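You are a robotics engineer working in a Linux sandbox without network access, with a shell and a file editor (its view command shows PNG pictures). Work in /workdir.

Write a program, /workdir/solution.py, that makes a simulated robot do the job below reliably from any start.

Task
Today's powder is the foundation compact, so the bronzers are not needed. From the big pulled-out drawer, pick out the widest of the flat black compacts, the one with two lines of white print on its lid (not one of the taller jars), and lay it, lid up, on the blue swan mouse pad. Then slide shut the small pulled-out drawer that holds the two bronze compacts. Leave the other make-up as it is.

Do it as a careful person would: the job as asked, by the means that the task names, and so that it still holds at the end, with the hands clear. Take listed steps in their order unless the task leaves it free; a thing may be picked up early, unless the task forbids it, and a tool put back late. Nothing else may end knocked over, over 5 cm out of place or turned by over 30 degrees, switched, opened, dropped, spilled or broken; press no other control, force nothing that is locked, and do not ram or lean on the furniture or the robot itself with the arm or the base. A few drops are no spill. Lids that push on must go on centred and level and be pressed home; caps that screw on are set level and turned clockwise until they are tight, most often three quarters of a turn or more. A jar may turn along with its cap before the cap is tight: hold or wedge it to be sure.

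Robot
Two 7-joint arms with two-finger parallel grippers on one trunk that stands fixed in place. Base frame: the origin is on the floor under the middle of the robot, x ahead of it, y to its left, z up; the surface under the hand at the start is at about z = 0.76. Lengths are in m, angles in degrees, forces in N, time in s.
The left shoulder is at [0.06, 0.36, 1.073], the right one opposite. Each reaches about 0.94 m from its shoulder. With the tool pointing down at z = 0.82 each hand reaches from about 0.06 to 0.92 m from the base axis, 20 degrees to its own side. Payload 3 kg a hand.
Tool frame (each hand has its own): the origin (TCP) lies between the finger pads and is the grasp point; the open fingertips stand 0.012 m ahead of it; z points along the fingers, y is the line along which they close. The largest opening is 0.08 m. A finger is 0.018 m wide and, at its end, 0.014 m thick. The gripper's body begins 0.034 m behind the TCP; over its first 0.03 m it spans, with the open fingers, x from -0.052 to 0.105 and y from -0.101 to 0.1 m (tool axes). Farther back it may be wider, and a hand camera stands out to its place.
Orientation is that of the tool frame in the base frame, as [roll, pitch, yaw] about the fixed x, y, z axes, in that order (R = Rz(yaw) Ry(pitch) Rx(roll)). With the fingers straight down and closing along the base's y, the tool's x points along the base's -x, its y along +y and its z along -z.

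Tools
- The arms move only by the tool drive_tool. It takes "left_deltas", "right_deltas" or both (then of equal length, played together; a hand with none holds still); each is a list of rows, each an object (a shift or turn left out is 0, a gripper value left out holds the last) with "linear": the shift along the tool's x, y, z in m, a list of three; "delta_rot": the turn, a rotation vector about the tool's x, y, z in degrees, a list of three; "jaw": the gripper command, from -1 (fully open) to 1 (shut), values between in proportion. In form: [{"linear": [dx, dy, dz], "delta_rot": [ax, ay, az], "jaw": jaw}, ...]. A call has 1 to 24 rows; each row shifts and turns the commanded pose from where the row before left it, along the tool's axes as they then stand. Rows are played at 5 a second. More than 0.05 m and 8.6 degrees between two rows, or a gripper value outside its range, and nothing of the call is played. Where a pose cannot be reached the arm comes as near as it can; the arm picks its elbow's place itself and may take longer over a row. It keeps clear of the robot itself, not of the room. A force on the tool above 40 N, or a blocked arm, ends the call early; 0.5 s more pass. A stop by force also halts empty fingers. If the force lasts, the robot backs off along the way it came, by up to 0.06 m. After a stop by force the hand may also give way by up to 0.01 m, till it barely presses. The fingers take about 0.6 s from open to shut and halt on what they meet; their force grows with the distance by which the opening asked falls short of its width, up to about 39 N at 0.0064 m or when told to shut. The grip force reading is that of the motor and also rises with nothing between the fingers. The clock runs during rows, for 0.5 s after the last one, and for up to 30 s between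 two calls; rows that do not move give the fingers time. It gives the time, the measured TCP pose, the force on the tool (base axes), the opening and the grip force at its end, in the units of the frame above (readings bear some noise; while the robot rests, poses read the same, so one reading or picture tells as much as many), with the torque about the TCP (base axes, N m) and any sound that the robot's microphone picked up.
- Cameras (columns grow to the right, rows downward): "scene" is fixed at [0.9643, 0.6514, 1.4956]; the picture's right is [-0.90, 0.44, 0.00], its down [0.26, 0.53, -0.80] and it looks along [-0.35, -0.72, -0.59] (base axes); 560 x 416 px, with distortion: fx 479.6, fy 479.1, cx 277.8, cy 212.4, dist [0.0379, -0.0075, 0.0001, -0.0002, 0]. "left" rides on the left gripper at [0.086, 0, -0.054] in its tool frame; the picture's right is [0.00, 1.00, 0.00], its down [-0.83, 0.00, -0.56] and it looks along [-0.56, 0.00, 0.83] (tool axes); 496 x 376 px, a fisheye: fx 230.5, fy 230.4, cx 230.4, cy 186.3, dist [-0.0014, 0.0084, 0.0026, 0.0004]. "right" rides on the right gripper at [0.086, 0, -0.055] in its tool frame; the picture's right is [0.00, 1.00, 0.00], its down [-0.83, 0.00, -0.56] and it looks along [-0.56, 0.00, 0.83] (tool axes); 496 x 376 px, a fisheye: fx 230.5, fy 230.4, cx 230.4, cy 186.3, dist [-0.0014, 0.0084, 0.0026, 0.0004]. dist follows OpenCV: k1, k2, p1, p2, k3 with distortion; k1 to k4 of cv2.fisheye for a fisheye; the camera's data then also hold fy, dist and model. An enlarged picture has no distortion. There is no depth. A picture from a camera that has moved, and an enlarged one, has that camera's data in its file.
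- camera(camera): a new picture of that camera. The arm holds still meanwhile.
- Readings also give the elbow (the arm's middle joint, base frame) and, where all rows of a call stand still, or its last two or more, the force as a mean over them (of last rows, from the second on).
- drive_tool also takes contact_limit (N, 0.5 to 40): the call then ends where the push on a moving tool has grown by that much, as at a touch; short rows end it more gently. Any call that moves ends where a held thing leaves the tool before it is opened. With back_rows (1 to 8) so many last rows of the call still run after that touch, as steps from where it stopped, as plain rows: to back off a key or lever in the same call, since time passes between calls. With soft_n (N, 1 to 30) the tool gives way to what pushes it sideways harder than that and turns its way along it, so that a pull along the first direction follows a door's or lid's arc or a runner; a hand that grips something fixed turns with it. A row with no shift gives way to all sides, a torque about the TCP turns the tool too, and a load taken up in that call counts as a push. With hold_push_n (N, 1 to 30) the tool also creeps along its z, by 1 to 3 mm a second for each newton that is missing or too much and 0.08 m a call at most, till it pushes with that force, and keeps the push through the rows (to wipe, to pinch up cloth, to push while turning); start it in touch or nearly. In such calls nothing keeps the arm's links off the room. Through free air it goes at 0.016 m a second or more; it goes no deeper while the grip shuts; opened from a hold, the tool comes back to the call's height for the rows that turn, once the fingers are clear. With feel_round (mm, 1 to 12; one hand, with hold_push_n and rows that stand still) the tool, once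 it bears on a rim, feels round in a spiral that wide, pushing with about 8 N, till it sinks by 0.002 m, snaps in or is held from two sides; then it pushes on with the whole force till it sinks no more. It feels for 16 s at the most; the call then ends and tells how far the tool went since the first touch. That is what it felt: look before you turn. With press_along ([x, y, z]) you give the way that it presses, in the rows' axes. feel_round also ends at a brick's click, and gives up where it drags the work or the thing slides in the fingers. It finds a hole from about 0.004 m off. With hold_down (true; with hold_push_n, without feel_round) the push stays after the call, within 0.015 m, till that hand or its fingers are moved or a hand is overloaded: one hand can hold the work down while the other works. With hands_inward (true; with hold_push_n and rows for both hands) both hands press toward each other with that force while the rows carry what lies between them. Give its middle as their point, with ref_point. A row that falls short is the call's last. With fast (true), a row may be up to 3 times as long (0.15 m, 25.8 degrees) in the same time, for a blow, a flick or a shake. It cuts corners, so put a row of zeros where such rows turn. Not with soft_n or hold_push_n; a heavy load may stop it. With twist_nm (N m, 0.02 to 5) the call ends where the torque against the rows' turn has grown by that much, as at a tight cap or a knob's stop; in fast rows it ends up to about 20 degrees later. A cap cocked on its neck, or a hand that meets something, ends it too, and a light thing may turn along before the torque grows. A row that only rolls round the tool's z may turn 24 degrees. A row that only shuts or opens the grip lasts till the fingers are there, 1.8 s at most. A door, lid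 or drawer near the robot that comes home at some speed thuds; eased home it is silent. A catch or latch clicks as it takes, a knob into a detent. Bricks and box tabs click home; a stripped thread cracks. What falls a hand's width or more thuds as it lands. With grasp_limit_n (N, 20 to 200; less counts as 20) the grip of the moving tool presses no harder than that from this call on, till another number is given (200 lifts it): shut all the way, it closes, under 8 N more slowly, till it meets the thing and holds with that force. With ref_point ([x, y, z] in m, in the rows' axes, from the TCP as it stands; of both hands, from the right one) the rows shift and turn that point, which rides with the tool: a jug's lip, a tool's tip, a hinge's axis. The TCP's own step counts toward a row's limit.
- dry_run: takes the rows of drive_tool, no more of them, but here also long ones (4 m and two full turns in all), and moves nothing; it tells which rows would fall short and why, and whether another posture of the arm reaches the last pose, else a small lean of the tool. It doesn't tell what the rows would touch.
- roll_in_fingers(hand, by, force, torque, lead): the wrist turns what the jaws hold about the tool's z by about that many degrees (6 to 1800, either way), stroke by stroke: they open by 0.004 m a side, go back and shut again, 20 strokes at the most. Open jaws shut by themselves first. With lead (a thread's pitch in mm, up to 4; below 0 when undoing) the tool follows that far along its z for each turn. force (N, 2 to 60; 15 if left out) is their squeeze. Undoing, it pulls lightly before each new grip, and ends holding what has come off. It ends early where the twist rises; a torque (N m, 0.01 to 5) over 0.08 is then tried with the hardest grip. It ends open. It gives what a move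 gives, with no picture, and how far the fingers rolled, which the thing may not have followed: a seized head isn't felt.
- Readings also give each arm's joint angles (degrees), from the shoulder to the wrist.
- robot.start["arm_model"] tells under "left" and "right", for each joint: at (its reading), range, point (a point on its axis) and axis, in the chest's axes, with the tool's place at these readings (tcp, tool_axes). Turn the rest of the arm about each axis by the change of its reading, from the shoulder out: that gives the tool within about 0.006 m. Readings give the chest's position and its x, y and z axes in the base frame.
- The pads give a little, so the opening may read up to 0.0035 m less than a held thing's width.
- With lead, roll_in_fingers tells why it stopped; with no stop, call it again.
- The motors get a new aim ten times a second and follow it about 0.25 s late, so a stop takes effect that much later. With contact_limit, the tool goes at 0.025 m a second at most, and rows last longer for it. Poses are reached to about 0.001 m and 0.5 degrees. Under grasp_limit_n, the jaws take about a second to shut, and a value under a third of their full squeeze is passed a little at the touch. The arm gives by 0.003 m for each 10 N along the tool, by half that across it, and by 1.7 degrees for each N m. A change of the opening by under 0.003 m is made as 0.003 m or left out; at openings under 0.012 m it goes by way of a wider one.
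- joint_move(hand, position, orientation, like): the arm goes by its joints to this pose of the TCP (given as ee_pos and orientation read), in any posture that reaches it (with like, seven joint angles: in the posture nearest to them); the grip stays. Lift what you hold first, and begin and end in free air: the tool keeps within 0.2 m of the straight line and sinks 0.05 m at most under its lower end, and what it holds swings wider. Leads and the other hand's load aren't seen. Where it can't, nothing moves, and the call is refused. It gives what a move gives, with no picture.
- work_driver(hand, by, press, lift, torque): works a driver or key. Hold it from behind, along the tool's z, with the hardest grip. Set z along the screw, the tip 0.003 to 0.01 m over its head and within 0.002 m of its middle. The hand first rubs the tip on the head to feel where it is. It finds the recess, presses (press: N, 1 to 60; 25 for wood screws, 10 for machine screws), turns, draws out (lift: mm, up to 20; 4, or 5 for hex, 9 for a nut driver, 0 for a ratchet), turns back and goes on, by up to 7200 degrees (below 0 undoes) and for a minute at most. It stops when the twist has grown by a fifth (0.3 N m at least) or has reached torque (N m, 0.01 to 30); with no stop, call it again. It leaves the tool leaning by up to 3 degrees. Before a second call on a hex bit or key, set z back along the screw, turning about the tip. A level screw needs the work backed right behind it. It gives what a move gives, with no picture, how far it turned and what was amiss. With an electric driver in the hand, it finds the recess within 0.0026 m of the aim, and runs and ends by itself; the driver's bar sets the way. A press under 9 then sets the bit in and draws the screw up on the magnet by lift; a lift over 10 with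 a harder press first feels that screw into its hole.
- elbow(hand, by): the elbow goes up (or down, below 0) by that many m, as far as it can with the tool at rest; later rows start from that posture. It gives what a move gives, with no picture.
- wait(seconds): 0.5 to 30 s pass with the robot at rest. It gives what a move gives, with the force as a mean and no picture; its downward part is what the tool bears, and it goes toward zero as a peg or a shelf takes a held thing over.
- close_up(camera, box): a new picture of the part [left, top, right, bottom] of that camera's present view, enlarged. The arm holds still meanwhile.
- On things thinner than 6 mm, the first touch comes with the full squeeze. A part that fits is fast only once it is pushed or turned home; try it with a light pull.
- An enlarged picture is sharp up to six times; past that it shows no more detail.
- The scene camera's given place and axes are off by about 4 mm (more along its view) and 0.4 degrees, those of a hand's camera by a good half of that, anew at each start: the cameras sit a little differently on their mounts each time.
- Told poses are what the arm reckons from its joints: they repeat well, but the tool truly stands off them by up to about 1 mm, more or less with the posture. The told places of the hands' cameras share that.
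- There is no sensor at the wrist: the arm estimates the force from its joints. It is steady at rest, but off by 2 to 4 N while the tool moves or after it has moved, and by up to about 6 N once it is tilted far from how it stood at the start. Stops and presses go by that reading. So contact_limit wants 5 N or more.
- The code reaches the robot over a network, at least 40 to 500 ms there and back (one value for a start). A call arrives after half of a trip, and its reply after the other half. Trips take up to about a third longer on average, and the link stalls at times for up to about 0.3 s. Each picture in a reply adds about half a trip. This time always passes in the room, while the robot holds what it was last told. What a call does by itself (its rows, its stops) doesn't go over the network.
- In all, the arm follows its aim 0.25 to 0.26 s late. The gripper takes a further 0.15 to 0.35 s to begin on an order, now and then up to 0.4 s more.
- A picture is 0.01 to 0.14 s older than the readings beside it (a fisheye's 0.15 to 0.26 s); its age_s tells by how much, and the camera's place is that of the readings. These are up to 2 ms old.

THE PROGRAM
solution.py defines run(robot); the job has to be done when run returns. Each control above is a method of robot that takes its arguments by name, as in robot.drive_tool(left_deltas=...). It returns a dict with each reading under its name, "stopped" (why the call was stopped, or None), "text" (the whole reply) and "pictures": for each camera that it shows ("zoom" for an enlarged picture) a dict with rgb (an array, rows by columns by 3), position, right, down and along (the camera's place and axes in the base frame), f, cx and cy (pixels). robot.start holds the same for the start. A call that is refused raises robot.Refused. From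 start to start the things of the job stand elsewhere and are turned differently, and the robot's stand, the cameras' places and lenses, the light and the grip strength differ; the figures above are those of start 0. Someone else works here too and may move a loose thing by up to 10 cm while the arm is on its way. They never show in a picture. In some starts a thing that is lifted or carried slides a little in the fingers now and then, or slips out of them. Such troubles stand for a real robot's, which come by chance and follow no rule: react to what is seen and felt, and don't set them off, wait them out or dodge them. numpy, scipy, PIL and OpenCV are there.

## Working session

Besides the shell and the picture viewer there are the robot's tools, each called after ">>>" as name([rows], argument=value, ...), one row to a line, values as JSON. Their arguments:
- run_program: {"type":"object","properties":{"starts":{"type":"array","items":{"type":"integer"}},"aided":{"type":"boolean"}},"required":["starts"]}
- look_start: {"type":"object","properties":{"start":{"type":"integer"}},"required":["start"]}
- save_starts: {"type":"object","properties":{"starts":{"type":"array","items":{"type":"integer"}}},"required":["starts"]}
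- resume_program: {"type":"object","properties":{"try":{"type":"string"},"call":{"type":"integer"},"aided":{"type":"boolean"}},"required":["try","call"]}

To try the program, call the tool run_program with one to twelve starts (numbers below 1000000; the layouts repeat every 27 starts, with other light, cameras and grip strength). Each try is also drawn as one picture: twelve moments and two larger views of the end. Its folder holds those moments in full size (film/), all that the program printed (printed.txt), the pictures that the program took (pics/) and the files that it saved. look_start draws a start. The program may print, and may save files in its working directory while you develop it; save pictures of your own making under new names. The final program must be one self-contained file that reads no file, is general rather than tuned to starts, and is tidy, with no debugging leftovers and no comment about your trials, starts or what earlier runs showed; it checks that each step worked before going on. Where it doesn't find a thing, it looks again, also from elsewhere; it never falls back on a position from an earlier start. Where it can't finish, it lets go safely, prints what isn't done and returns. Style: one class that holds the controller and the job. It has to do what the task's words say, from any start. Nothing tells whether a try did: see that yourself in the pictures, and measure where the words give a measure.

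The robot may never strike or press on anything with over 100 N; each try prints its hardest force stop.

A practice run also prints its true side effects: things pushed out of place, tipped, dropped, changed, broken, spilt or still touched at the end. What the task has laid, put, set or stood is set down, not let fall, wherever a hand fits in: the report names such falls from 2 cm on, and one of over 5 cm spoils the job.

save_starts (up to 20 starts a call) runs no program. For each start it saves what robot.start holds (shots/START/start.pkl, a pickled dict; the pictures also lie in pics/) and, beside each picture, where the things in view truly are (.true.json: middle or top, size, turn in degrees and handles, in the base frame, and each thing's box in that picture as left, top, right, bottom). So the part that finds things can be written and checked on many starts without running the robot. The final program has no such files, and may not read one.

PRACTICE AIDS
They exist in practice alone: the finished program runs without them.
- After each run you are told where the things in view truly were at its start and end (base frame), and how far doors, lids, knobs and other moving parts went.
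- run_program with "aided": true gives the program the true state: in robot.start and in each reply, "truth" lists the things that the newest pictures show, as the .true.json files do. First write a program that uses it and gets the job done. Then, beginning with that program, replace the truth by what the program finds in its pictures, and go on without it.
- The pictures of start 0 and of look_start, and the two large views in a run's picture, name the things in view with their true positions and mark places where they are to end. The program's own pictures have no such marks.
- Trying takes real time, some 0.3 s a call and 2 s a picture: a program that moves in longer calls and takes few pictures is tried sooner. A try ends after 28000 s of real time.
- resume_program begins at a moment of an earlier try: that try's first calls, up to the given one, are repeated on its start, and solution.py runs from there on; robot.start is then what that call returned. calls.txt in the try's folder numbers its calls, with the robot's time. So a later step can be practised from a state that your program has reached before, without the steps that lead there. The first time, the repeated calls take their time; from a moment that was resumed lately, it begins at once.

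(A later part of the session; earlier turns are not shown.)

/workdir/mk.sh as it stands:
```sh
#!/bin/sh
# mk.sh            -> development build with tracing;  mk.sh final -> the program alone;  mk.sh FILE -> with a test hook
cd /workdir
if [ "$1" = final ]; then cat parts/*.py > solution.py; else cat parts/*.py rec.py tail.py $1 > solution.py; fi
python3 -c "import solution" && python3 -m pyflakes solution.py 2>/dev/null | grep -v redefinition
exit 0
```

>>> run_program(starts=[100,101,102,103,104,105,106,107,108,109,110,111])

```text
start 100: the program ran to its end; ended at 171 s after 103 calls; force stops 0; side effects: none; picture: runs/025_start100/film.png
truly, at the start (base frame, m): large black compact middle [0.818, 0.025, 0.778], turned -88.0 degrees; swan mouse pad top [0.555, 0.005, 0.764], turned -79.0 degrees; upper narrow unit middle drawer middle [0.952, -0.206, 1.008], slid to 0.15 (shut 0.0, open 0.176)
truly, at the end (base frame, m): large black compact middle [0.56, 0.006, 0.77], turned -79.0 degrees; swan mouse pad top [0.555, 0.005, 0.764], turned -79.0 degrees; upper narrow unit middle drawer middle [1.101, -0.212, 1.008], slid to 0.0006 (shut 0.0, open 0.176)
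truly, parts that move: upper narrow unit middle drawer slides from 0 (shut) to 176 (open) mm: 150 at the start, 0.6 to 150 on the way, 0.6 at the end; sunny bronzer compact lid turns from 0 (shut) to 115 (open) degrees: -0 at the start, -0 to -0 on the way, -0 at the end; little peach compact lid turns from 0 (shut) to 115 (open) degrees: -0 at the start, -0 to -0 on the way, -0 at the end; lilac compact lid turns from 0 (shut) to 115 (open) degrees: -0 at the start, -0 to -0 on the way, -0 at the end; large black compact lid turns from 0 (shut) to 115 (open) degrees: -0 at the start, -0 to -0 on the way, -0 at the end; grey compact lid turns from 0 (shut) to 115 (open) degrees: -0 at the start, -0 to -0 on the way, -0 at the end; large unit bottom drawer slides from 0 (shut) to 306 (open) mm: 301 at the start, 301 to 301.7 on the way, 301.7 at the end; small black compact lid turns from 0 (shut) to 115 (open) degrees: -0 at the start, -0 to -0 on the way, -0 at the end

start 101: the program ran to its end; ended at 138 s after 83 calls; force stops 0; side effects: none; picture: runs/025_start101/film.png
truly, at the start (base frame, m): large black compact middle [0.718, 0.125, 0.778], turned -88.0 degrees; swan mouse pad top [0.432, 0.089, 0.764], turned 21.0 degrees; upper narrow unit middle drawer middle [0.852, -0.106, 1.008], slid to 0.15 (shut 0.0, open 0.176); sunny bronzer compact lid middle [0.828, -0.077, 1.011], turned to -0.0 degrees (shut 0.0, open 115.0); sunny bronzer compact middle [0.828, -0.077, 1.001], turned -78.0 degrees; amber bronzer compact lid middle [0.888, -0.136, 1.011], turned to -0.0 degrees (shut 0.0, open 115.0); amber bronzer compact middle [0.888, -0.136, 1.001], turned -78.0 degrees; nail polish cap middle [0.931, -0.332, 0.961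], turned -73.0 degrees; stopwatch middle [0.572, -0.217, 0.769], turned -94.0 degrees; nail polish cap middle [0.937, -0.293, 0.961], turned -67.0 degrees; lipstick middle [0.947, -0.147, 1.058], turned -75.0 degrees; stopwatch lanyard middle [0.524, -0.21, 0.762]; stopwatch lanyard middle [0.529, -0.202, 0.763]; nail polish cap middle [0.94, -0.393, 0.961], turned -101.0 degrees; nail polish bottle middle [0.931, -0.332, 0.944], turned -73.0 degrees; nail polish cap middle [0.931, -0.441, 0.961], turned -65.0 degrees
truly, at the end (base frame, m): large black compact middle [0.425, 0.092, 0.77], turned -88.0 degrees; swan mouse pad top [0.432, 0.089, 0.764], turned 21.0 degrees; upper narrow unit middle drawer middle [1.002, -0.112, 1.008], slid to 0.0 (shut 0.0, open 0.176)
truly, parts that move: upper narrow unit middle drawer slides from 0 (shut) to 176 (open) mm: 150 at the start, -0 to 150 on the way, 0 at the end; sunny bronzer compact lid turns from 0 (shut) to 115 (open) degrees: -0 at the start, -0 to -0 on the way, -0 at the end; amber bronzer compact lid turns from 0 (shut) to 115 (open) degrees: -0 at the start, -0 to -0 on the way, -0 at the end; little peach compact lid turns from 0 (shut) to 115 (open) degrees: -0 at the start, -0 to -0 on the way, -0 at the end; lilac compact lid turns from 0 (shut) to 115 (open) degrees: -0 at the start, -0 to -0 on the way, -0 at the end; large black compact lid turns from 0 (shut) to 115 (open) degrees: -0 at the start, -0 to -0 on the way, -0 at the end; large unit bottom drawer slides from 0 (shut) to 306 (open) mm: 301 at the start, 300.9 to 301 on the way, 300.9 at the end; grey compact lid turns from 0 (shut) to 115 (open) degrees: -0 at the start, -0 to -0 on the way, -0 at the end

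start 102: the program ran to its end; ended at 144 s after 85 calls; force stops 0; side effects: none; picture: runs/025_start102/film.png
truly, at the start (base frame, m): large black compact middle [0.768, 0.025, 0.778], turned -88.0 degrees; swan mouse pad top [0.376, -0.003, 0.764], turned 177.0 degrees; upper narrow unit middle drawer middle [0.902, -0.206, 1.008], slid to 0.15 (shut 0.0, open 0.176); little peach compact lid middle [0.674, 0.097, 0.783], turned to -0.0 degrees (shut 0.0, open 115.0); little peach compact middle [0.675, 0.097, 0.776], turned -110.0 degrees
truly, at the end (base frame, m): large black compact middle [0.383, 0.0, 0.77], turned -88.0 degrees; swan mouse pad top [0.376, -0.003, 0.764], turned 177.0 degrees; upper narrow unit middle drawer middle [1.052, -0.212, 1.008], slid to 0.0 (shut 0.0, open 0.176)
truly, parts that move: upper narrow unit middle drawer slides from 0 (shut) to 176 (open) mm: 150 at the start, -0 to 150 on the way, 0 at the end; little peach compact lid turns from 0 (shut) to 115 (open) degrees: -0 at the start, -0 to -0 on the way, -0 at the end; sunny bronzer compact lid turns from 0 (shut) to 115 (open) degrees: -0 at the start, -0 to -0 on the way, -0 at the end; lilac compact lid turns from 0 (shut) to 115 (open) degrees: -0 at the start, -0 to -0 on the way, -0 at the end; large black compact lid turns from 0 (shut) to 115 (open) degrees: -0 at the start, -0 to -0 on the way, -0 at the end; large unit bottom drawer slides from 0 (shut) to 306 (open) mm: 301 at the start, 301 to 301 on the way, 301 at the end; grey compact lid turns from 0 (shut) to 115 (open) degrees: -0 at the start, -0 to -0 on the way, -0 at the end; small black compact lid turns from 0 (shut) to 115 (open) degrees: -0 at the start,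 -0 to -0 on the way, -0 at the end

start 103: the program ran to its end; ended at 133 s after 83 calls; force stops 0; side effects: none; picture: runs/025_start103/film.png
truly, at the start (base frame, m): large black compact middle [0.718, 0.225, 0.778], turned -88.0 degrees; swan mouse pad top [0.396, 0.163, 0.764], turned -130.0 degrees; upper narrow unit middle drawer middle [0.852, -0.006, 1.008], slid to 0.15 (shut 0.0, open 0.176); little peach compact lid middle [0.624, 0.297, 0.783], turned to -0.0 degrees (shut 0.0, open 115.0); sunny bronzer compact lid middle [0.828, 0.023, 1.011], turned to -0.0 degrees (shut 0.0, open 115.0); little peach compact middle [0.625, 0.297, 0.776], turned -110.0 degrees; kabuki brush middle [0.713, 0.277, 0.801], turned -90.0 degrees; sunny bronzer compact middle [0.828, 0.023, 1.001], turned -78.0 degrees; stopwatch middle [0.572, -0.117, 0.769], turned -94.0 degrees; stopwatch lanyard middle [0.524, -0.11, 0.762]; stopwatch lanyard middle [0.529, -0.102, 0.763]; whistle middle [0.539, -0.066, 0.769], turned -100.0 degrees; amber bronzer compact lid middle [0.888, -0.036, 1.011], turned to -0.0 degrees (shut 0.0, open 115.0)
truly, at the end (base frame, m): large black compact middle [0.396, 0.164, 0.77], turned -88.0 degrees; swan mouse pad top [0.396, 0.163, 0.764], turned -130.0 degrees; upper narrow unit middle drawer middle [1.001, -0.012, 1.008], slid to 0.0015 (shut 0.0, open 0.176)
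truly, parts that move: upper narrow unit middle drawer slides from 0 (shut) to 176 (open) mm: 150 at the start, 1.5 to 150 on the way, 1.5 at the end; little peach compact lid turns from 0 (shut) to 115 (open) degrees: -0 at the start, -0 to -0 on the way, -0 at the end; sunny bronzer compact lid turns from 0 (shut) to 115 (open) degrees: -0 at the start, -0 to -0 on the way, -0 at the end; amber bronzer compact lid turns from 0 (shut) to 115 (open) degrees: -0 at the start, -0 to -0 on the way, -0 at the end; lilac compact lid turns from 0 (shut) to 115 (open) degrees: -0 at the start, -0 to -0 on the way, -0 at the end; large black compact lid turns from 0 (shut) to 115 (open) degrees: -0 at the start, -0 to -0 on the way, -0 at the end; large unit bottom drawer slides from 0 (shut) to 306 (open) mm: 301 at the start, 301 to 301.1 on the way, 301.1 at the end; grey compact lid turns from 0 (shut) to 115 (open) degrees: -0 at the start, -0 to -0 on the way, -0 at the end

start 104: the program ran to its end; ended at 233 s after 127 calls; force stops 0; side effects: none; picture: runs/025_start104/film.png
truly, at the start (base frame, m): large black compact middle [0.718, 0.225, 0.778], turned -88.0 degrees; swan mouse pad top [0.46, 0.221, 0.764], turned -151.0 degrees; upper narrow unit middle drawer middle [0.852, -0.006, 1.008], slid to 0.15 (shut 0.0, open 0.176); sunny bronzer compact lid middle [0.828, 0.023, 1.011], turned to -0.0 degrees (shut 0.0, open 115.0); sunny bronzer compact middle [0.828, 0.023, 1.001], turned -78.0 degrees; amber bronzer compact lid middle [0.888, -0.036, 1.011], turned to -0.0 degrees (shut 0.0, open 115.0); amber bronzer compact middle [0.888, -0.036, 1.001], turned -78.0 degrees; lipstick middle [0.947, -0.047, 1.058], turned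 -75.0 degrees; lipstick middle [0.954, 0.009, 1.058], turned -101.0 degrees; lipstick cap middle [0.963, -0.043, 1.058], turned -75.0 degrees; lipstick middle [0.95, 0.042, 1.058], turned -95.0 degrees; nail polish cap middle [0.937, -0.193, 0.961], turned -67.0 degrees; nail polish cap middle [0.931, -0.232, 0.961], turned -73.0 degrees; lipstick cap middle [0.971, 0.005, 1.058], turned -101.0 degrees; brush rinse bottle cap middle [0.918, -0.122, 0.913], turned -90.0 degrees; nail polish bottle middle [0.937, -0.193, 0.944], turned -67.0 degrees
truly, at the end (base frame, m): large black compact middle [0.461, 0.218, 0.77], turned -153.0 degrees; swan mouse pad top [0.46, 0.221, 0.764], turned -151.0 degrees; upper narrow unit middle drawer middle [1.003, -0.012, 1.008], slid to 0.0 (shut 0.0, open 0.176)
truly, parts that move: upper narrow unit middle drawer slides from 0 (shut) to 176 (open) mm: 150 at the start, -0 to 150 on the way, 0 at the end; sunny bronzer compact lid turns from 0 (shut) to 115 (open) degrees: -0 at the start, -0 to -0 on the way, -0 at the end; amber bronzer compact lid turns from 0 (shut) to 115 (open) degrees: -0 at the start, -0 to -0 on the way, -0 at the end; little peach compact lid turns from 0 (shut) to 115 (open) degrees: -0 at the start, -0 to -0 on the way, -0 at the end; lilac compact lid turns from 0 (shut) to 115 (open) degrees: -0 at the start, -0 to -0 on the way, -0 at the end; large black compact lid turns from 0 (shut) to 115 (open) degrees: -0 at the start, -0 to 0.2 on the way, -0 at the end; large unit bottom drawer slides from 0 (shut) to 306 (open) mm: 301 at the start, 300.8 to 301 on the way, 300.8 at the end; grey compact lid turns from 0 (shut) to 115 (open) degrees: -0 at the start, -0 to -0 on the way, -0 at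 the end

start 105: the program ran to its end; ended at 170 s after 94 calls; force stops 0; side effects: none; picture: runs/025_start105/film.png
truly, at the start (base frame, m): large black compact middle [0.718, 0.225, 0.778], turned -88.0 degrees; swan mouse pad top [0.337, 0.049, 0.764], turned 9.0 degrees; upper narrow unit middle drawer middle [0.852, -0.006, 1.008], slid to 0.15 (shut 0.0, open 0.176); sunny bronzer compact lid middle [0.828, 0.023, 1.011], turned to -0.0 degrees (shut 0.0, open 115.0); sunny bronzer compact middle [0.828, 0.023, 1.001], turned -78.0 degrees; amber bronzer compact lid middle [0.888, -0.036, 1.011], turned to -0.0 degrees (shut 0.0, open 115.0); amber bronzer compact middle [0.888, -0.036, 1.001], turned -78.0 degrees; stopwatch middle [0.572, -0.117, 0.769], turned -94.0 degrees; stopwatch lanyard middle [0.524, -0.11, 0.762]; stopwatch lanyard middle [0.529, -0.102, 0.763]; whistle middle [0.539, -0.066, 0.769], turned -100.0 degrees; lipstick middle [0.947, -0.047, 1.058], turned -75.0 degrees; stopwatch lanyard middle [0.533, -0.039, 0.763]; knotted lanyard hank middle [0.568, -0.032, 0.767], turned -98.0 degrees; perfume roller cap middle [0.931, 0.168, 1.009], turned 96.0 degrees; nail polish cap middle [0.937, -0.193, 0.961], turned -67.0 degrees
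truly, at the end (base frame, m): large black compact middle [0.333, 0.044, 0.77], turned -88.0 degrees; swan mouse pad top [0.337, 0.049, 0.764], turned 9.0 degrees; upper narrow unit middle drawer middle [1.007, -0.012, 1.008], slid to 0.0 (shut 0.0, open 0.176)
truly, parts that move: upper narrow unit middle drawer slides from 0 (shut) to 176 (open) mm: 150 at the start, -0 to 150 on the way, 0 at the end; sunny bronzer compact lid turns from 0 (shut) to 115 (open) degrees: -0 at the start, -0 to -0 on the way, -0 at the end; amber bronzer compact lid turns from 0 (shut) to 115 (open) degrees: -0 at the start, -0 to -0 on the way, -0 at the end; lilac compact lid turns from 0 (shut) to 115 (open) degrees: -0 at the start, -0 to -0 on the way, -0 at the end; little peach compact lid turns from 0 (shut) to 115 (open) degrees: -0 at the start, -0 to -0 on the way, -0 at the end; large black compact lid turns from 0 (shut) to 115 (open) degrees: -0 at the start, -0 to -0 on the way, -0 at the end; large unit bottom drawer slides from 0 (shut) to 306 (open) mm: 301 at the start, 301 to 301 on the way, 301 at the end; grey compact lid turns from 0 (shut) to 115 (open) degrees: -0 at the start, -0 to -0 on the way, -0 at the end

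start 106: the program ran to its end; ended at 166 s after 85 calls; force stops 0; side effects: none; picture: runs/025_start106/film.png
truly, at the start (base frame, m): large black compact middle [0.768, 0.025, 0.778], turned -88.0 degrees; swan mouse pad top [0.407, -0.238, 0.764], turned 1.0 degrees; upper narrow unit middle drawer middle [0.902, -0.206, 1.008], slid to 0.15 (shut 0.0, open 0.176)
truly, at the end (base frame, m): large black compact middle [0.408, -0.244, 0.77], turned -88.0 degrees; swan mouse pad top [0.407, -0.238, 0.764], turned 1.0 degrees; upper narrow unit middle drawer middle [1.052, -0.212, 1.008], slid to 0.0001 (shut 0.0, open 0.176)
truly, parts that move: upper narrow unit middle drawer slides from 0 (shut) to 176 (open) mm: 150 at the start, 0.1 to 150 on the way, 0.1 at the end; sunny bronzer compact lid turns from 0 (shut) to 115 (open) degrees: -0 at the start, -0 to -0 on the way, -0 at the end; little peach compact lid turns from 0 (shut) to 115 (open) degrees: -0 at the start, -0 to -0 on the way, -0 at the end; lilac compact lid turns from 0 (shut) to 115 (open) degrees: -0 at the start, -0 to -0 on the way, -0 at the end; large black compact lid turns from 0 (shut) to 115 (open) degrees: -0 at the start, -0 to -0 on the way, -0 at the end; large unit bottom drawer slides from 0 (shut) to 306 (open) mm: 301 at the start, 301 to 301 on the way, 301 at the end; grey compact lid turns from 0 (shut) to 115 (open) degrees: -0 at the start, -0 to -0 on the way, -0 at the end; small black compact lid turns from 0 (shut) to 115 (open) degrees: -0 at the start, -0 to -0 on the way, -0 at the end

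start 107: the program ran to its end; ended at 144 s after 85 calls; force stops 0; side effects: none; picture: runs/025_start107/film.png
truly, at the start (base frame, m): large black compact middle [0.718, 0.025, 0.778], turned -88.0 degrees; swan mouse pad top [0.367, -0.012, 0.764], turned 121.0 degrees; upper narrow unit middle drawer middle [0.852, -0.206, 1.008], slid to 0.15 (shut 0.0, open 0.176); little peach compact lid middle [0.624, 0.097, 0.783], turned to -0.0 degrees (shut 0.0, open 115.0); little peach compact middle [0.625, 0.097, 0.776], turned -110.0 degrees; kabuki brush middle [0.712, 0.077, 0.801], turned -90.0 degrees; lilac compact lid middle [0.624, -0.051, 0.788], turned to -0.0 degrees (shut 0.0, open 115.0); lilac compact middle [0.624, -0.051, 0.778], turned -50.0 degrees; large black compact lid middle [0.718, 0.025, 0.788], turned to -0.0 degrees (shut 0.0, open 115.0); swan mouse pad middle [0.367, -0.012, 0.762], turned 122.0 degrees; grey compact lid middle [0.749, 0.105, 0.786], turned to -0.0 degrees (shut 0.0, open 115.0); grey compact middle [0.748, 0.105, 0.777], turned 60.0 degrees; large unit bottom drawer middle [0.754, 0.03, 0.789], slid to 0.301 (shut 0.0, open 0.306)
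truly, at the end (base frame, m): large black compact middle [0.366, -0.011, 0.77], turned -88.0 degrees; swan mouse pad top [0.367, -0.012, 0.764], turned 121.0 degrees; upper narrow unit middle drawer middle [1.002, -0.212, 1.008], slid to 0.0 (shut 0.0, open 0.176)
truly, parts that move: upper narrow unit middle drawer slides from 0 (shut) to 176 (open) mm: 150 at the start, -0 to 150 on the way, 0 at the end; little peach compact lid turns from 0 (shut) to 115 (open) degrees: -0 at the start, -0 to -0 on the way, -0 at the end; lilac compact lid turns from 0 (shut) to 115 (open) degrees: -0 at the start, -0 to -0 on the way, -0 at the end; large black compact lid turns from 0 (shut) to 115 (open) degrees: -0 at the start, -0 to -0 on the way, -0 at the end; grey compact lid turns from 0 (shut) to 115 (open) degrees: -0 at the start, -0 to -0 on the way, -0 at the end; large unit bottom drawer slides from 0 (shut) to 306 (open) mm: 301 at the start, 301 to 301 on the way, 301 at the end; sunny bronzer compact lid turns from 0 (shut) to 115 (open) degrees: -0 at the start, -0 to -0 on the way, -0 at the end; small black compact lid turns from 0 (shut) to 115 (open) degrees: -0 at the start, -0 to -0 on the way, -0 at the end

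start 108: the program ran to its end; ended at 143 s after 83 calls; force stops 0; side effects: none; picture: runs/025_start108/film.png
truly, at the start (base frame, m): large black compact middle [0.768, 0.175, 0.778], turned -88.0 degrees; swan mouse pad top [0.372, 0.002, 0.764], turned -178.0 degrees; upper narrow unit middle drawer middle [0.902, -0.056, 1.008], slid to 0.15 (shut 0.0, open 0.176); perfume roller cap middle [0.981, 0.118, 1.009], turned 96.0 degrees; kabuki brush middle [0.763, 0.227, 0.801], turned -90.0 degrees; little peach compact lid middle [0.674, 0.247, 0.783], turned to -0.0 degrees (shut 0.0, open 115.0); sunny bronzer compact lid middle [0.878, -0.027, 1.011], turned to -0.0 degrees (shut 0.0, open 115.0); little peach compact middle [0.675, 0.247, 0.776], turned -110.0 degrees; sunny bronzer compact middle [0.878, -0.027, 1.001], turned -78.0 degrees; perfume roller cap middle [0.987, 0.093, 1.009], turned 87.0 degrees
truly, at the end (base frame, m): large black compact middle [0.368, 0.004, 0.77], turned -90.0 degrees; swan mouse pad top [0.372, 0.002, 0.764], turned -178.0 degrees; upper narrow unit middle drawer middle [1.05, -0.062, 1.008], slid to 0.0019 (shut 0.0, open 0.176)
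truly, parts that move: upper narrow unit middle drawer slides from 0 (shut) to 176 (open) mm: 150 at the start, 1.9 to 150 on the way, 1.9 at the end; little peach compact lid turns from 0 (shut) to 115 (open) degrees: -0 at the start, -0 to -0 on the way, -0 at the end; sunny bronzer compact lid turns from 0 (shut) to 115 (open) degrees: -0 at the start, -0 to -0 on the way, -0 at the end; lilac compact lid turns from 0 (shut) to 115 (open) degrees: -0 at the start, -0 to -0 on the way, -0 at the end; large black compact lid turns from 0 (shut) to 115 (open) degrees: -0 at the start, -0 to -0 on the way, -0 at the end; large unit bottom drawer slides from 0 (shut) to 306 (open) mm: 301 at the start, 300.9 to 301 on the way, 300.9 at the end; grey compact lid turns from 0 (shut) to 115 (open) degrees: -0 at the start, -0 to -0 on the way, -0 at the end; amber bronzer compact lid turns from 0 (shut) to 115 (open) degrees: -0 at the start, -0 to -0 on the way, -0 at the end

start 109: the program ran to its end; ended at 153 s after 83 calls; force stops 0; side effects: none; picture: runs/025_start109/film.png
truly, at the start (base frame, m): large black compact middle [0.718, 0.225, 0.778], turned -88.0 degrees; swan mouse pad top [0.366, 0.052, 0.764], turned -122.0 degrees; upper narrow unit middle drawer middle [0.852, -0.006, 1.008], slid to 0.15 (shut 0.0, open 0.176); sunny bronzer compact lid middle [0.828, 0.023, 1.011], turned to -0.0 degrees (shut 0.0, open 115.0); sunny bronzer compact middle [0.828, 0.023, 1.001], turned -78.0 degrees; amber bronzer compact lid middle [0.888, -0.036, 1.011], turned to -0.0 degrees (shut 0.0, open 115.0); amber bronzer compact middle [0.888, -0.036, 1.001], turned -78.0 degrees; lipstick middle [0.947, -0.047, 1.058], turned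 -75.0 degrees; little peach compact lid middle [0.624, 0.297, 0.783], turned to -0.0 degrees (shut 0.0, open 115.0); little peach compact middle [0.625, 0.297, 0.776], turned -110.0 degrees
truly, at the end (base frame, m): large black compact middle [0.365, 0.054, 0.77], turned -88.0 degrees; swan mouse pad top [0.366, 0.052, 0.764], turned -122.0 degrees; upper narrow unit middle drawer middle [1.001, -0.012, 1.008], slid to 0.0007 (shut 0.0, open 0.176)
truly, parts that move: upper narrow unit middle drawer slides from 0 (shut) to 176 (open) mm: 150 at the start, 0.7 to 150 on the way, 0.7 at the end; sunny bronzer compact lid turns from 0 (shut) to 115 (open) degrees: -0 at the start, -0 to -0 on the way, -0 at the end; amber bronzer compact lid turns from 0 (shut) to 115 (open) degrees: -0 at the start, -0 to -0 on the way, -0 at the end; little peach compact lid turns from 0 (shut) to 115 (open) degrees: -0 at the start, -0 to -0 on the way, -0 at the end; lilac compact lid turns from 0 (shut) to 115 (open) degrees: -0 at the start, -0 to -0 on the way, -0 at the end; large black compact lid turns from 0 (shut) to 115 (open) degrees: -0 at the start, -0 to -0 on the way, -0 at the end; large unit bottom drawer slides from 0 (shut) to 306 (open) mm: 301 at the start, 300.9 to 301 on the way, 300.9 at the end; grey compact lid turns from 0 (shut) to 115 (open) degrees: -0 at the start, -0 to -0 on the way, -0 at the end

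start 110: the program ran to its end; ended at 348 s after 194 calls; force stops 0; side effects: none; picture: runs/025_start110/film.png
truly, at the start (base frame, m): large black compact middle [0.718, 0.225, 0.778], turned -88.0 degrees; swan mouse pad top [0.326, -0.14, 0.764], turned 46.0 degrees; upper narrow unit middle drawer middle [0.852, -0.006, 1.008], slid to 0.15 (shut 0.0, open 0.176); sunny bronzer compact lid middle [0.828, 0.023, 1.011], turned to -0.0 degrees (shut 0.0, open 115.0); sunny bronzer compact middle [0.828, 0.023, 1.001], turned -78.0 degrees; amber bronzer compact lid middle [0.888, -0.036, 1.011], turned to -0.0 degrees (shut 0.0, open 115.0); amber bronzer compact middle [0.888, -0.036, 1.001], turned -78.0 degrees; lipstick middle [0.947, -0.047, 1.058], turned -75.0 degrees
truly, at the end (base frame, m): large black compact middle [0.321, -0.141, 0.77], turned -98.0 degrees; swan mouse pad top [0.326, -0.14, 0.764], turned 46.0 degrees; upper narrow unit middle drawer middle [1.002, -0.012, 1.008], slid to 0.0 (shut 0.0, open 0.176)
truly, parts that move: upper narrow unit middle drawer slides from 0 (shut) to 176 (open) mm: 150 at the start, -0 to 150 on the way, 0 at the end; sunny bronzer compact lid turns from 0 (shut) to 115 (open) degrees: -0 at the start, -0 to -0 on the way, -0 at the end; amber bronzer compact lid turns from 0 (shut) to 115 (open) degrees: -0 at the start, -0 to -0 on the way, -0 at the end; lilac compact lid turns from 0 (shut) to 115 (open) degrees: -0 at the start, -0 to -0 on the way, -0 at the end; little peach compact lid turns from 0 (shut) to 115 (open) degrees: -0 at the start, -0 to -0 on the way, -0 at the end; large black compact lid turns from 0 (shut) to 115 (open) degrees: -0 at the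 start, -0 to -0 on the way, 0 at the end; large unit bottom drawer slides from 0 (shut) to 306 (open) mm: 301 at the start, 300.9 to 301.1 on the way, 301 at the end; grey compact lid turns from 0 (shut) to 115 (open) degrees: -0 at the start, -0 to -0 on the way, -0 at the end

start 111: the program ran to its end; ended at 164 s after 85 calls; force stops 0; side effects: none; picture: runs/025_start111/film.png
truly, at the start (base frame, m): large black compact middle [0.768, 0.025, 0.778], turned -88.0 degrees; swan mouse pad top [0.42, -0.12, 0.764], turned -75.0 degrees; upper narrow unit middle drawer middle [0.902, -0.206, 1.008], slid to 0.15 (shut 0.0, open 0.176); sunny bronzer compact lid middle [0.878, -0.177, 1.011], turned to -0.0 degrees (shut 0.0, open 115.0); sunny bronzer compact middle [0.878, -0.177, 1.001], turned -78.0 degrees
truly, at the end (base frame, m): large black compact middle [0.422, -0.12, 0.77], turned -88.0 degrees; swan mouse pad top [0.42, -0.12, 0.764], turned -75.0 degrees; upper narrow unit middle drawer middle [1.052, -0.212, 1.008], slid to 0.0 (shut 0.0, open 0.176)
truly, parts that move: upper narrow unit middle drawer slides from 0 (shut) to 176 (open) mm: 150 at the start, -0 to 150 on the way, 0 at the end; sunny bronzer compact lid turns from 0 (shut) to 115 (open) degrees: -0 at the start, -0 to -0 on the way, -0 at the end; little peach compact lid turns from 0 (shut) to 115 (open) degrees: -0 at the start, -0 to -0 on the way, -0 at the end; lilac compact lid turns from 0 (shut) to 115 (open) degrees: -0 at the start, -0 to -0 on the way, -0 at the end; large black compact lid turns from 0 (shut) to 115 (open) degrees: -0 at the start, -0 to 0.1 on the way, -0 at the end; large unit bottom drawer slides from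 0 (shut) to 306 (open) mm: 301 at the start, 301 to 301 on the way, 301 at the end; grey compact lid turns from 0 (shut) to 115 (open) degrees: -0 at the start, -0 to -0 on the way, -0 at the end; small black compact lid turns from 0 (shut) to 115 (open) degrees: -0 at the start, -0 to -0 on the way, -0 at the end
```

```bash
cd /workdir && cp solution.py final_v1.py && ls runs/025_start110 && cat runs/025_start1*/printed.txt; cut -c1-190 runs/025_start110/calls.txt | sed -n 20,175p
```

```text
calls.txt
film
film.png
pics
printed.txt
solution.py
20 27.3 s drive_tool
21 28.8 s wait
22 28.9 s close_up
23 30.1 s drive_tool
24 31.7 s wait
25 31.8 s close_up
26 45.2 s drive_tool
27 46.7 s wait
28 46.8 s close_up
29 49.6 s drive_tool
30 51.2 s wait
31 52.0 s drive_tool
32 54.2 s drive_tool
33 55.9 s drive_tool
34 57.8 s drive_tool
35 59.5 s drive_tool
36 61.1 s drive_tool
37 62.7 s drive_tool
38 64.3 s drive_tool
39 68.2 s drive_tool
40 69.8 s wait
41 69.9 s close_up
42 71.1 s drive_tool
43 72.7 s wait
44 72.8 s close_up
45 74.0 s drive_tool
46 75.6 s wait
47 75.7 s close_up
48 88.4 s drive_tool
49 90.0 s wait
50 90.1 s close_up
51 92.9 s drive_tool
52 94.5 s wait
53 95.3 s drive_tool
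54 97.6 s drive_tool
55 99.2 s drive_tool
56 100.3 s drive_tool
57 102.1 s drive_tool
58 103.7 s drive_tool
59 105.1 s drive_tool
60 106.7 s drive_tool
61 110.7 s drive_tool
62 112.3 s wait
63 112.4 s close_up
64 113.7 s drive_tool
65 115.2 s wait
66 115.3 s close_up
67 116.5 s drive_tool
68 118.1 s wait
69 118.2 s close_up
70 130.6 s drive_tool
71 132.2 s wait
72 132.2 s close_up
73 135.1 s drive_tool
74 136.7 s wait
75 137.4 s drive_tool
76 139.7 s drive_tool
77 141.4 s drive_tool
78 142.5 s drive_tool
79 148.0 s drive_tool
80 150.2 s drive_tool
81 151.8 s drive_tool
82 153.3 s drive_tool
83 155.1 s drive_tool
84 156.5 s drive_tool
85 158.1 s wait
86 158.2 s close_up
87 159.4 s drive_tool
88 161.0 s wait
89 161.0 s close_up
90 162.3 s drive_tool
91 163.8 s wait
92 163.9 s close_up
93 175.4 s drive_tool
94 177.0 s wait
95 177.1 s close_up
96 179.9 s drive_tool
97 181.5 s wait
98 182.2 s drive_tool
99 184.4 s drive_tool
100 186.1 s drive_tool
101 187.4 s drive_tool
102 188.8 s drive_tool
103 190.2 s drive_tool
104 191.8 s drive_tool
105 193.6 s drive_tool
106 196.3 s drive_tool
107 197.9 s wait
108 198.0 s close_up
109 199.2 s drive_tool
110 200.9 s wait
111 200.9 s close_up
112 202.2 s drive_tool
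113 203.8 s wait
114 203.9 s close_up
115 213.8 s drive_tool
116 215.3 s wait
117 215.4 s close_up
118 218.2 s drive_tool
119 219.8 s wait
120 220.6 s drive_tool
121 222.8 s drive_tool
122 224.5 s drive_tool
123 225.6 s drive_tool
124 227.2 s drive_tool
125 229.0 s drive_tool
126 230.6 s drive_tool
127 232.3 s drive_tool
128 233.9 s drive_tool
129 235.5 s wait
130 235.6 s close_up
131 236.8 s drive_tool
132 238.4 s wait
133 238.5 s close_up
134 239.7 s drive_tool
135 241.2 s wait
136 241.3 s close_up
137 251.8 s drive_tool
138 253.4 s wait
139 253.5 s close_up
140 256.3 s drive_tool
141 257.9 s wait
142 258.7 s drive_tool
143 260.9 s drive_tool
144 262.5 s drive_tool
145 263.7 s drive_tool
146 269.1 s drive_tool
147 271.3 s drive_tool
148 272.4 s wait
149 272.4 s camera
150 272.6 s camera
151 272.7 s camera
152 275.8 s drive_tool
153 276.9 s drive_tool
154 278.3 s drive_tool
155 280.4 s drive_tool
156 285.6 s drive_tool
157 290.3 s drive_tool
158 291.9 s wait
159 292.0 s close_up
160 293.9 s drive_tool
161 295.5 s wait
162 295.6 s close_up
163 296.8 s drive_tool
164 298.4 s wait
165 298.5 s close_up
166 306.0 s wait
167 306.1 s camera
168 306.2 s camera
169 306.3 s camera
170 309.1 s drive_tool
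171 310.2 s wait
172 310.3 s camera
173 313.2 s drive_tool
174 314.3 s wait
175 314.4 s camera
```

View /workdir/runs/025_start110/film.png

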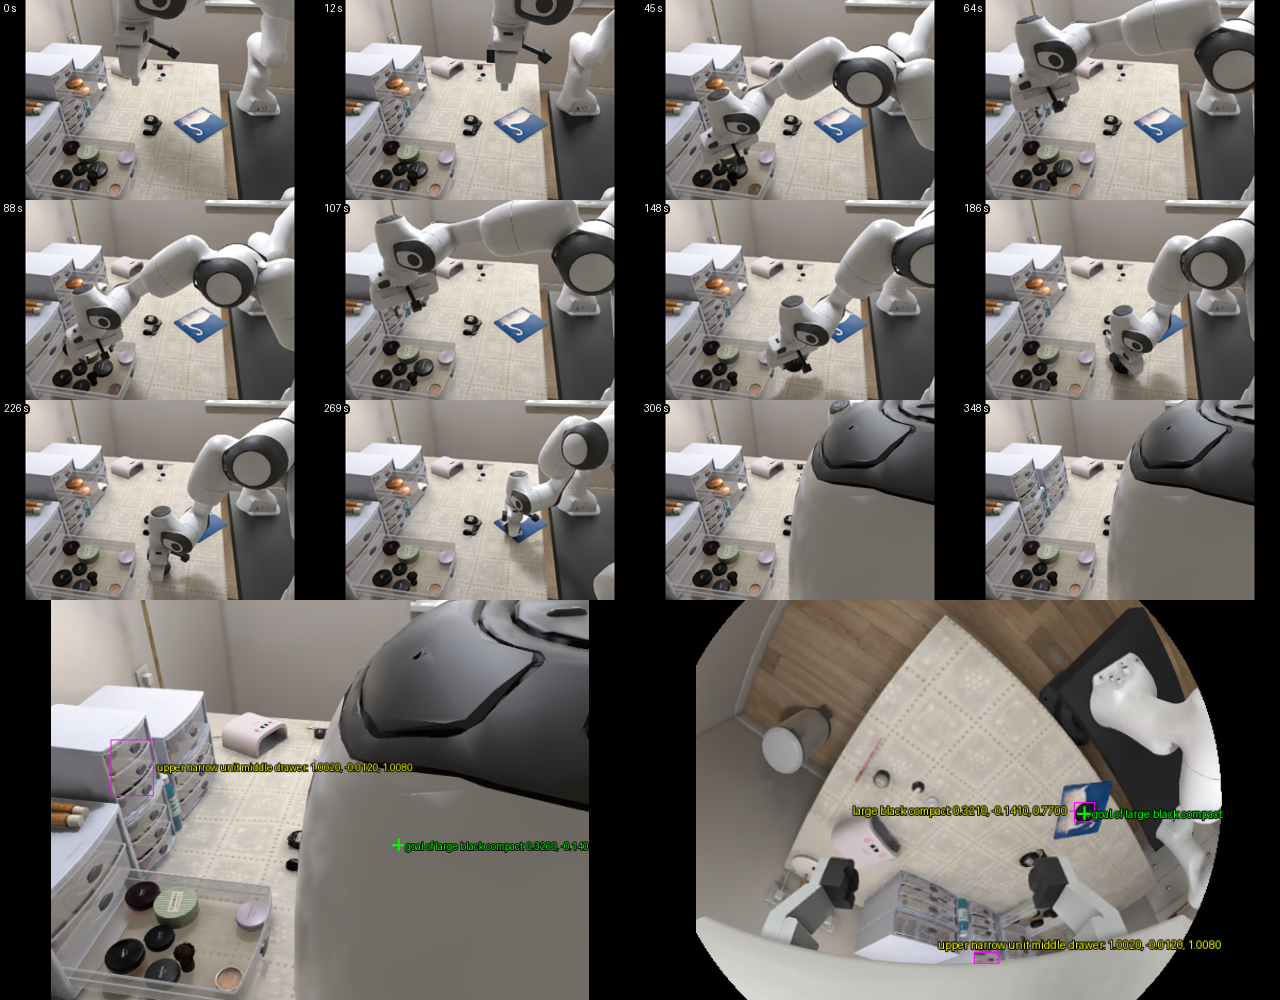

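```bash
cd /workdir && ./mk.sh && cat tr.sh && cat ev.py | head -50 && cat rec.py tail.py
```

```text
#!/bin/sh
for d in "$@"; do echo "== $d"; cut -c1-${W:-230} /workdir/runs/$d/trace.txt | grep -v -e pad_outline -e calibrate -e dark_places -e measure_compact; done
# events of recorded runs: stops, losses, true places of the compact relative to its start
import sys,pickle,numpy as np
for run in sys.argv[1:]:
    L=pickle.load(open(f'/workdir/runs/{run}/rec.pkl','rb')); C=None; held={'left':False,'right':False}; out=[]; pad=None
    for i,(n,k,r) in enumerate(L):
        T={t['name']:t for t in r.get('truth') or []}; c=T.get('large black compact')
        if c and C is None: C=np.array(c['centre'])*[1,1,0]
        rel=lambda p:np.round((np.array(p)-(C if C is not None else 0))*1e3).astype(int).tolist()
        p=T.get('swan mouse pad')
        if p:
            q=np.array(p.get('top',p.get('centre')))[:2]
            if pad is not None and np.linalg.norm(q-pad)>0.01: out.append(f'{i} PAD MOVED {pad}->{q}')
            pad=q
        if n!='drive_tool': continue
        h='left' if 'left_deltas' in k else 'right'; now=r[h+'_opening']>0.06 and r[h+'_grip_force']>8
        s=(r['stopped'] or '').split(':')[1][:24] if r['stopped'] and ':' in r['stopped'] else (r['stopped'] or '')
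        if 'out of reach' in r['text']: s+=' OUT '+[l for l in r['text'].split('\n') if 'out of reach' in l][0][-70:]
        if s or now!=held[h]: out.append(f"{i}{h[0]} {'hold' if now else 'free'} {s} tcp{rel(r[h+'_ee_pos'])}"+(f" c{rel(c['centre'])} t{c.get('tilt')}" if c else ''))
        held[h]=now
    print(run,len(L),'\n   '+'\n   '.join(out))


# ---- development only
import pickle, builtins
class Rec:
    def __init__(s, robot):
        s.r = robot; s.start = robot.start; s.Refused = robot.Refused; s.log = [('start', {}, robot.start)]
    def __getattr__(s, n):
        def f(**k):
            r = getattr(s.r, n)(**k); s.log.append((n, k, r)); return r
        return f
    def save(s): pickle.dump(s.log, open('rec.pkl', 'wb'))


def _short(x, d=0):
    if isinstance(x, np.ndarray): return str(np.round(x, 4).tolist()) if x.size <= 8 else 'arr%s' % (x.shape,)
    if isinstance(x, dict): return 'view' if 'rgb' in x else '{' + ','.join(k + ':' + _short(v) for k, v in x.items() if k not in ('views', 'cloud', 'solids', 'tabs')) + '}'
    if isinstance(x, (list, tuple)): return '[' + ','.join(_short(v) for v in x[:6]) + ']'
    if isinstance(x, (float, np.floating)): return '%.4f' % x
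    return str(x)
_tf = None
def _wrap(n):
    f = getattr(MakeUpJob, n)
    def g(self, *a, **k):
        r = f(self, *a, **k)
        builtins.print(len(self.robot.log) - 1, self.state.get('time'), n, _short(r), file=_tf, flush=True)
        if n == 'measure_compact' and r: _lids.append(r)
        return r
    setattr(MakeUpJob, n, g)
_lids = []
for _n in ('pad_outline dark_places black_lids measure_compact plan_grasp lid_shift pick way_clear landing carry set_down bronzers knobs find_knob push_knob calibrate '
           'plan_drag drag turn_over').split():
    if hasattr(MakeUpJob, _n): _wrap(_n)
def run(robot):
    global _tf
    _tf = open('trace.txt', 'w')
    if not all(k in (robot.start.get('pictures') or {}) for k in ('left', 'right')):   # resumed: no pictures
        robot.start['pictures'] = {c: robot.camera(camera=c)['pictures'][c] for c in ('left', 'right', 'scene')}
    r = Rec(robot); j = MakeUpJob(r)
    try: HOOK(j) if 'HOOK' in globals() else j.run()
    finally:
        builtins.print('shift', _short(j.lens_shift), file=_tf, flush=True); r.save(); pickle.dump(_lids, open('lids.pkl', 'wb'))
```

>>> run_program(starts=[110,104,100], aided=true)

```text
start 110: the program ran to its end; ended at 143 s after 84 calls; force stops 0; side effects: none; picture: runs/026_start110/film.png
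truly, at the start (base frame, m): large black compact middle [0.718, 0.225, 0.778], turned -88.0 degrees; swan mouse pad top [0.326, -0.14, 0.764], turned 46.0 degrees; upper narrow unit middle drawer middle [0.852, -0.006, 1.008], slid to 0.15 (shut 0.0, open 0.176); sunny bronzer compact lid middle [0.828, 0.023, 1.011], turned to -0.0 degrees (shut 0.0, open 115.0); sunny bronzer compact middle [0.828, 0.023, 1.001], turned -78.0 degrees; amber bronzer compact lid middle [0.888, -0.036, 1.011], turned to -0.0 degrees (shut 0.0, open 115.0); amber bronzer compact middle [0.888, -0.036, 1.001], turned -78.0 degrees; lipstick middle [0.947, -0.047, 1.058], turned -75.0 degrees
truly, at the end (base frame, m): large black compact middle [0.323, -0.141, 0.77], turned -90.0 degrees; swan mouse pad top [0.326, -0.14, 0.764], turned 46.0 degrees; upper narrow unit middle drawer middle [1.001, -0.012, 1.008], slid to 0.0005 (shut 0.0, open 0.176)
truly, parts that move: upper narrow unit middle drawer slides from 0 (shut) to 176 (open) mm: 150 at the start, 0.5 to 150 on the way, 0.5 at the end; sunny bronzer compact lid turns from 0 (shut) to 115 (open) degrees: -0 at the start, -0 to -0 on the way, -0 at the end; amber bronzer compact lid turns from 0 (shut) to 115 (open) degrees: -0 at the start, -0 to -0 on the way, -0 at the end; lilac compact lid turns from 0 (shut) to 115 (open) degrees: -0 at the start, -0 to -0 on the way, -0 at the end; little peach compact lid turns from 0 (shut) to 115 (open) degrees: -0 at the start, -0 to -0 on the way, -0 at the end; large black compact lid turns from 0 (shut) to 115 (open) degrees: -0 at the start, -0 to 0.1 on the way, -0 at the end; large unit bottom drawer slides from 0 (shut) to 306 (open) mm: 301 at the start, 301 to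 301 on the way, 301 at the end; grey compact lid turns from 0 (shut) to 115 (open) degrees: -0 at the start, -0 to -0 on the way, -0 at the end

start 104: the program ran to its end; ended at 154 s after 87 calls; force stops 0; side effects: none; picture: runs/026_start104/film.png
truly, at the start (base frame, m): large black compact middle [0.718, 0.225, 0.778], turned -88.0 degrees; swan mouse pad top [0.46, 0.221, 0.764], turned -151.0 degrees; upper narrow unit middle drawer middle [0.852, -0.006, 1.008], slid to 0.15 (shut 0.0, open 0.176); sunny bronzer compact lid middle [0.828, 0.023, 1.011], turned to -0.0 degrees (shut 0.0, open 115.0); sunny bronzer compact middle [0.828, 0.023, 1.001], turned -78.0 degrees; amber bronzer compact lid middle [0.888, -0.036, 1.011], turned to -0.0 degrees (shut 0.0, open 115.0); amber bronzer compact middle [0.888, -0.036, 1.001], turned -78.0 degrees; lipstick middle [0.947, -0.047, 1.058], turned -75.0 degrees; lipstick middle [0.954, 0.009, 1.058], turned -101.0 degrees; lipstick cap middle [0.963, -0.043, 1.058], turned -75.0 degrees; lipstick middle [0.95, 0.042, 1.058], turned -95.0 degrees; nail polish cap middle [0.937, -0.193, 0.961], turned -67.0 degrees; nail polish cap middle [0.931, -0.232, 0.961], turned -73.0 degrees; lipstick cap middle [0.971, 0.005, 1.058], turned -101.0 degrees; brush rinse bottle cap middle [0.918, -0.122, 0.913], turned -90.0 degrees; nail polish bottle middle [0.937, -0.193, 0.944], turned -67.0 degrees
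truly, at the end (base frame, m): large black compact middle [0.459, 0.217, 0.77], turned -90.0 degrees; swan mouse pad top [0.46, 0.221, 0.764], turned -151.0 degrees; upper narrow unit middle drawer middle [1.002, -0.012, 1.008], slid to 0.0 (shut 0.0, open 0.176)
truly, parts that move: upper narrow unit middle drawer slides from 0 (shut) to 176 (open) mm: 150 at the start, -0 to 150 on the way, 0 at the end; sunny bronzer compact lid turns from 0 (shut) to 115 (open) degrees: -0 at the start, -0 to -0 on the way, -0 at the end; amber bronzer compact lid turns from 0 (shut) to 115 (open) degrees: -0 at the start, -0 to -0 on the way, -0 at the end; lilac compact lid turns from 0 (shut) to 115 (open) degrees: -0 at the start, -0 to -0 on the way, -0 at the end; little peach compact lid turns from 0 (shut) to 115 (open) degrees: -0 at the start, -0 to -0 on the way, -0 at the end; large black compact lid turns from 0 (shut) to 115 (open) degrees: -0 at the start, -0 to 0.2 on the way, -0 at the end; large unit bottom drawer slides from 0 (shut) to 306 (open) mm: 301 at the start, 300.9 to 301 on the way, 300.9 at the end; grey compact lid turns from 0 (shut) to 115 (open) degrees: -0 at the start, -0 to -0 on the way, -0 at the end

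start 100: the program ran to its end; ended at 166 s after 103 calls; force stops 0; side effects: none; picture: runs/026_start100/film.png
truly, at the start (base frame, m): large black compact middle [0.818, 0.025, 0.778], turned -88.0 degrees; swan mouse pad top [0.555, 0.005, 0.764], turned -79.0 degrees; upper narrow unit middle drawer middle [0.952, -0.206, 1.008], slid to 0.15 (shut 0.0, open 0.176)
truly, at the end (base frame, m): large black compact middle [0.56, 0.006, 0.77], turned -79.0 degrees; swan mouse pad top [0.555, 0.005, 0.764], turned -79.0 degrees; upper narrow unit middle drawer middle [1.104, -0.212, 1.008], slid to 0.0 (shut 0.0, open 0.176)
truly, parts that move: upper narrow unit middle drawer slides from 0 (shut) to 176 (open) mm: 150 at the start, -0 to 150 on the way, 0 at the end; sunny bronzer compact lid turns from 0 (shut) to 115 (open) degrees: -0 at the start, -0 to -0 on the way, -0 at the end; little peach compact lid turns from 0 (shut) to 115 (open) degrees: -0 at the start, -0 to -0 on the way, -0 at the end; lilac compact lid turns from 0 (shut) to 115 (open) degrees: -0 at the start, -0 to -0 on the way, -0 at the end; large black compact lid turns from 0 (shut) to 115 (open) degrees: -0 at the start, -0 to -0 on the way, -0 at the end; large unit bottom drawer slides from 0 (shut) to 306 (open) mm: 301 at the start, 301 to 301.8 on the way, 301.8 at the end; grey compact lid turns from 0 (shut) to 115 (open) degrees: -0 at the start, -0 to -0 on the way, -0 at the end; small black compact lid turns from 0 (shut) to 115 (open) degrees: -0 at the start, -0 to -0 on the way, -0 at the end
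```

```bash
cd /workdir && ./tr.sh 026_start100; python3 ev.py 026_start100 026_start104 026_start110; ls runs/025_start110/pics | grep png | tr '\n' ' '; echo; ls runs/025_start104/pics | grep png | tr '\n' ' '
```

```text
== 026_start100
26 31.1 black_lids [{top:[0.8915, 0.031, 0.7903],radius:0.0282,lid up:True,hinge:14.1053},{top:[0.8206, 0.0255, 0.7939],radius:0.0384,lid up:True,hinge:6.9460},{top:[0.8506, 0.1062, 0.7911],radius:0.0314,lid up:True,hinge:9.5488}]
26 31.1 plan_grasp [[0.8206, 0.0255, 0.7899, -44.7375, 12.0],-0.0002]
26 31.1 plan_grasp [[0.7852, 0.0193, 0.7874, -149.7375, -4.0],0.0081]
26 31.1 plan_grasp [[0.7981, 0.0173, 0.7874, -149.7375, -12.0],0.0025]
26 31.1 plan_grasp [[0.8129, 0.0163, 0.7899, -44.7375, 12.0],-0.0002]
26 31.1 plan_grasp [[0.8114, 0.0178, 0.7899, -44.7375, 12.0],-0.0001]
26 31.1 plan_grasp [[0.7733, 0.0172, 0.7874, -149.7375, 0.0],0.0075]
26 31.1 plan_grasp [[0.797, 0.0214, 0.7874, -158.7375, -8.0],0.0053]
26 31.1 plan_grasp [[0.8102, 0.0195, 0.7899, 27.2625, 16.0],0.0010]
26 31.1 plan_grasp [[0.8093, 0.0214, 0.7899, 27.2625, 16.0],0.0020]
26 31.1 plan_grasp [[0.8283, 0.0163, 0.7874, -35.7375, 16.0],-0.0015]
26 31.1 plan_grasp [[0.8088, 0.0234, 0.7899, 27.2625, 16.0],0.0020]
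26 31.1 plan_grasp [[0.8206, 0.0255, 0.7899, -44.7375, 12.0],-0.0002]
30 49.6 drag None
41 61.4 black_lids [{top:[0.891, 0.0309, 0.7895],radius:0.0282,lid up:True,hinge:14.4485},{top:[0.7873, 0.0187, 0.793],radius:0.0385,lid up:True,hinge:6.8333},{top:[0.9232, 0.0955, 0.8155],radius:0.0343,lid up:True,hinge:25.7074},
45 67.9 plan_grasp [[0.7873, 0.0187, 0.7865, -154.1401, -4.0],0.0055]
48 73.4 lid_shift [-0.0015, 0.0002]
53 82.4 pick True
53 82.4 way_clear [0.7783, 0.0189, 0.7895, -154.1401, -4.0]
54 83.7 landing [[0.5616, 0.0077, 0.779, -144.1401, -4.0],True]
60 91.1 carry None
62 96.7 set_down None
73 109.7 black_lids [{top:[0.5627, 0.0067, 0.7846],radius:0.0386,lid up:True,hinge:16.2652}]
84 129.3 bronzers [0.98, -0.23, 1.0]
90 138.1 knobs arr(4, 3)
90 138.1 find_knob [[0.8353, -0.1998, 1.0151],[0.9854, -0.2066, 1.0151]]
96 154.7 push_knob None
102 160.8 knobs arr(5, 3)
102 160.8 find_knob [[0.9862, -0.2064, 1.0165],[0.9859, -0.2064, 1.0165]]
shift {left:[0.0052, -0.0001, -0.0033],right:[-0.001, -0.0011, 0.0056]}
026_start100 104 
   29l free  the force on the tool c tcp[0, 0, 807] c[0, 0, 778] t0
   53l hold  tcp[-32, -6, 786] c[-33, -6, 778] t0
   61l hold  the force on the tool c tcp[-257, -18, 778] c[-258, -19, 770] t0
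   62l free  tcp[-257, -18, 778] c[-258, -19, 770] t0
026_start104 88 
   37l hold  tcp[0, 1, 787] c[1, 0, 778] t0
   45l hold  the force on the tool c tcp[-259, -8, 782] c[-259, -8, 770] t0
   46l free  tcp[-259, -8, 782] c[-259, -8, 770] t0
026_start110 85 
   33l hold  tcp[-1, -1, 787] c[-1, -1, 778] t0
   42l hold  the force on the tool c tcp[-396, -366, 782] c[-395, -366, 770] t0
   43l free  tcp[-396, -366, 782] c[-395, -366, 770] t0
000_left.png 000_right.png 000_scene.png 003_zoom.png 007_zoom.png 012_left.png 013_right.png 014_scene.png 019_zoom.png 022_zoom.png 026_zoom.png 030_zoom.png 034_zoom.png 051_zoom.png 054_zoom.png 058_zoom.png 062_zoom.png 079_zoom.png 082_zoom.png 085_zoom.png 089_zoom.png 106_zoom.png 109_zoom.png 112_zoom.png 116_zoom.png 131_zoom.png 134_zoom.png 137_zoom.png 141_zoom.png 155_zoom.png 159_zoom.png 162_zoom.png 166_zoom.png 177_left.png 178_right.png 179_scene.png 188_zoom.png 191_zoom.png 194_zoom.png 197_left.png 198_right.png 199_scene.png 202_right.png 205_right.png 208_zoom.png 211_zoom.png 221_zoom.png 225_zoom.png 
000_left.png 000_right.png 000_scene.png 003_zoom.png 007_zoom.png 012_left.png 013_right.png 014_scene.png 019_zoom.png 023_zoom.png 026_zoom.png 030_zoom.png 033_left.png 034_right.png 035_scene.png 039_zoom.png 057_zoom.png 060_zoom.png 064_zoom.png 067_left.png 068_right.png 069_scene.png 074_zoom.png 087_left.png 088_right.png 089_scene.png 099_zoom.png 103_zoom.png 106_zoom.png 109_left.png 110_right.png 111_scene.png 116_right.png 119_right.png 123_zoom.png 126_zoom.png 137_zoom.png 140_zoom.png 149_zoom.png 152_zoom.png 
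```

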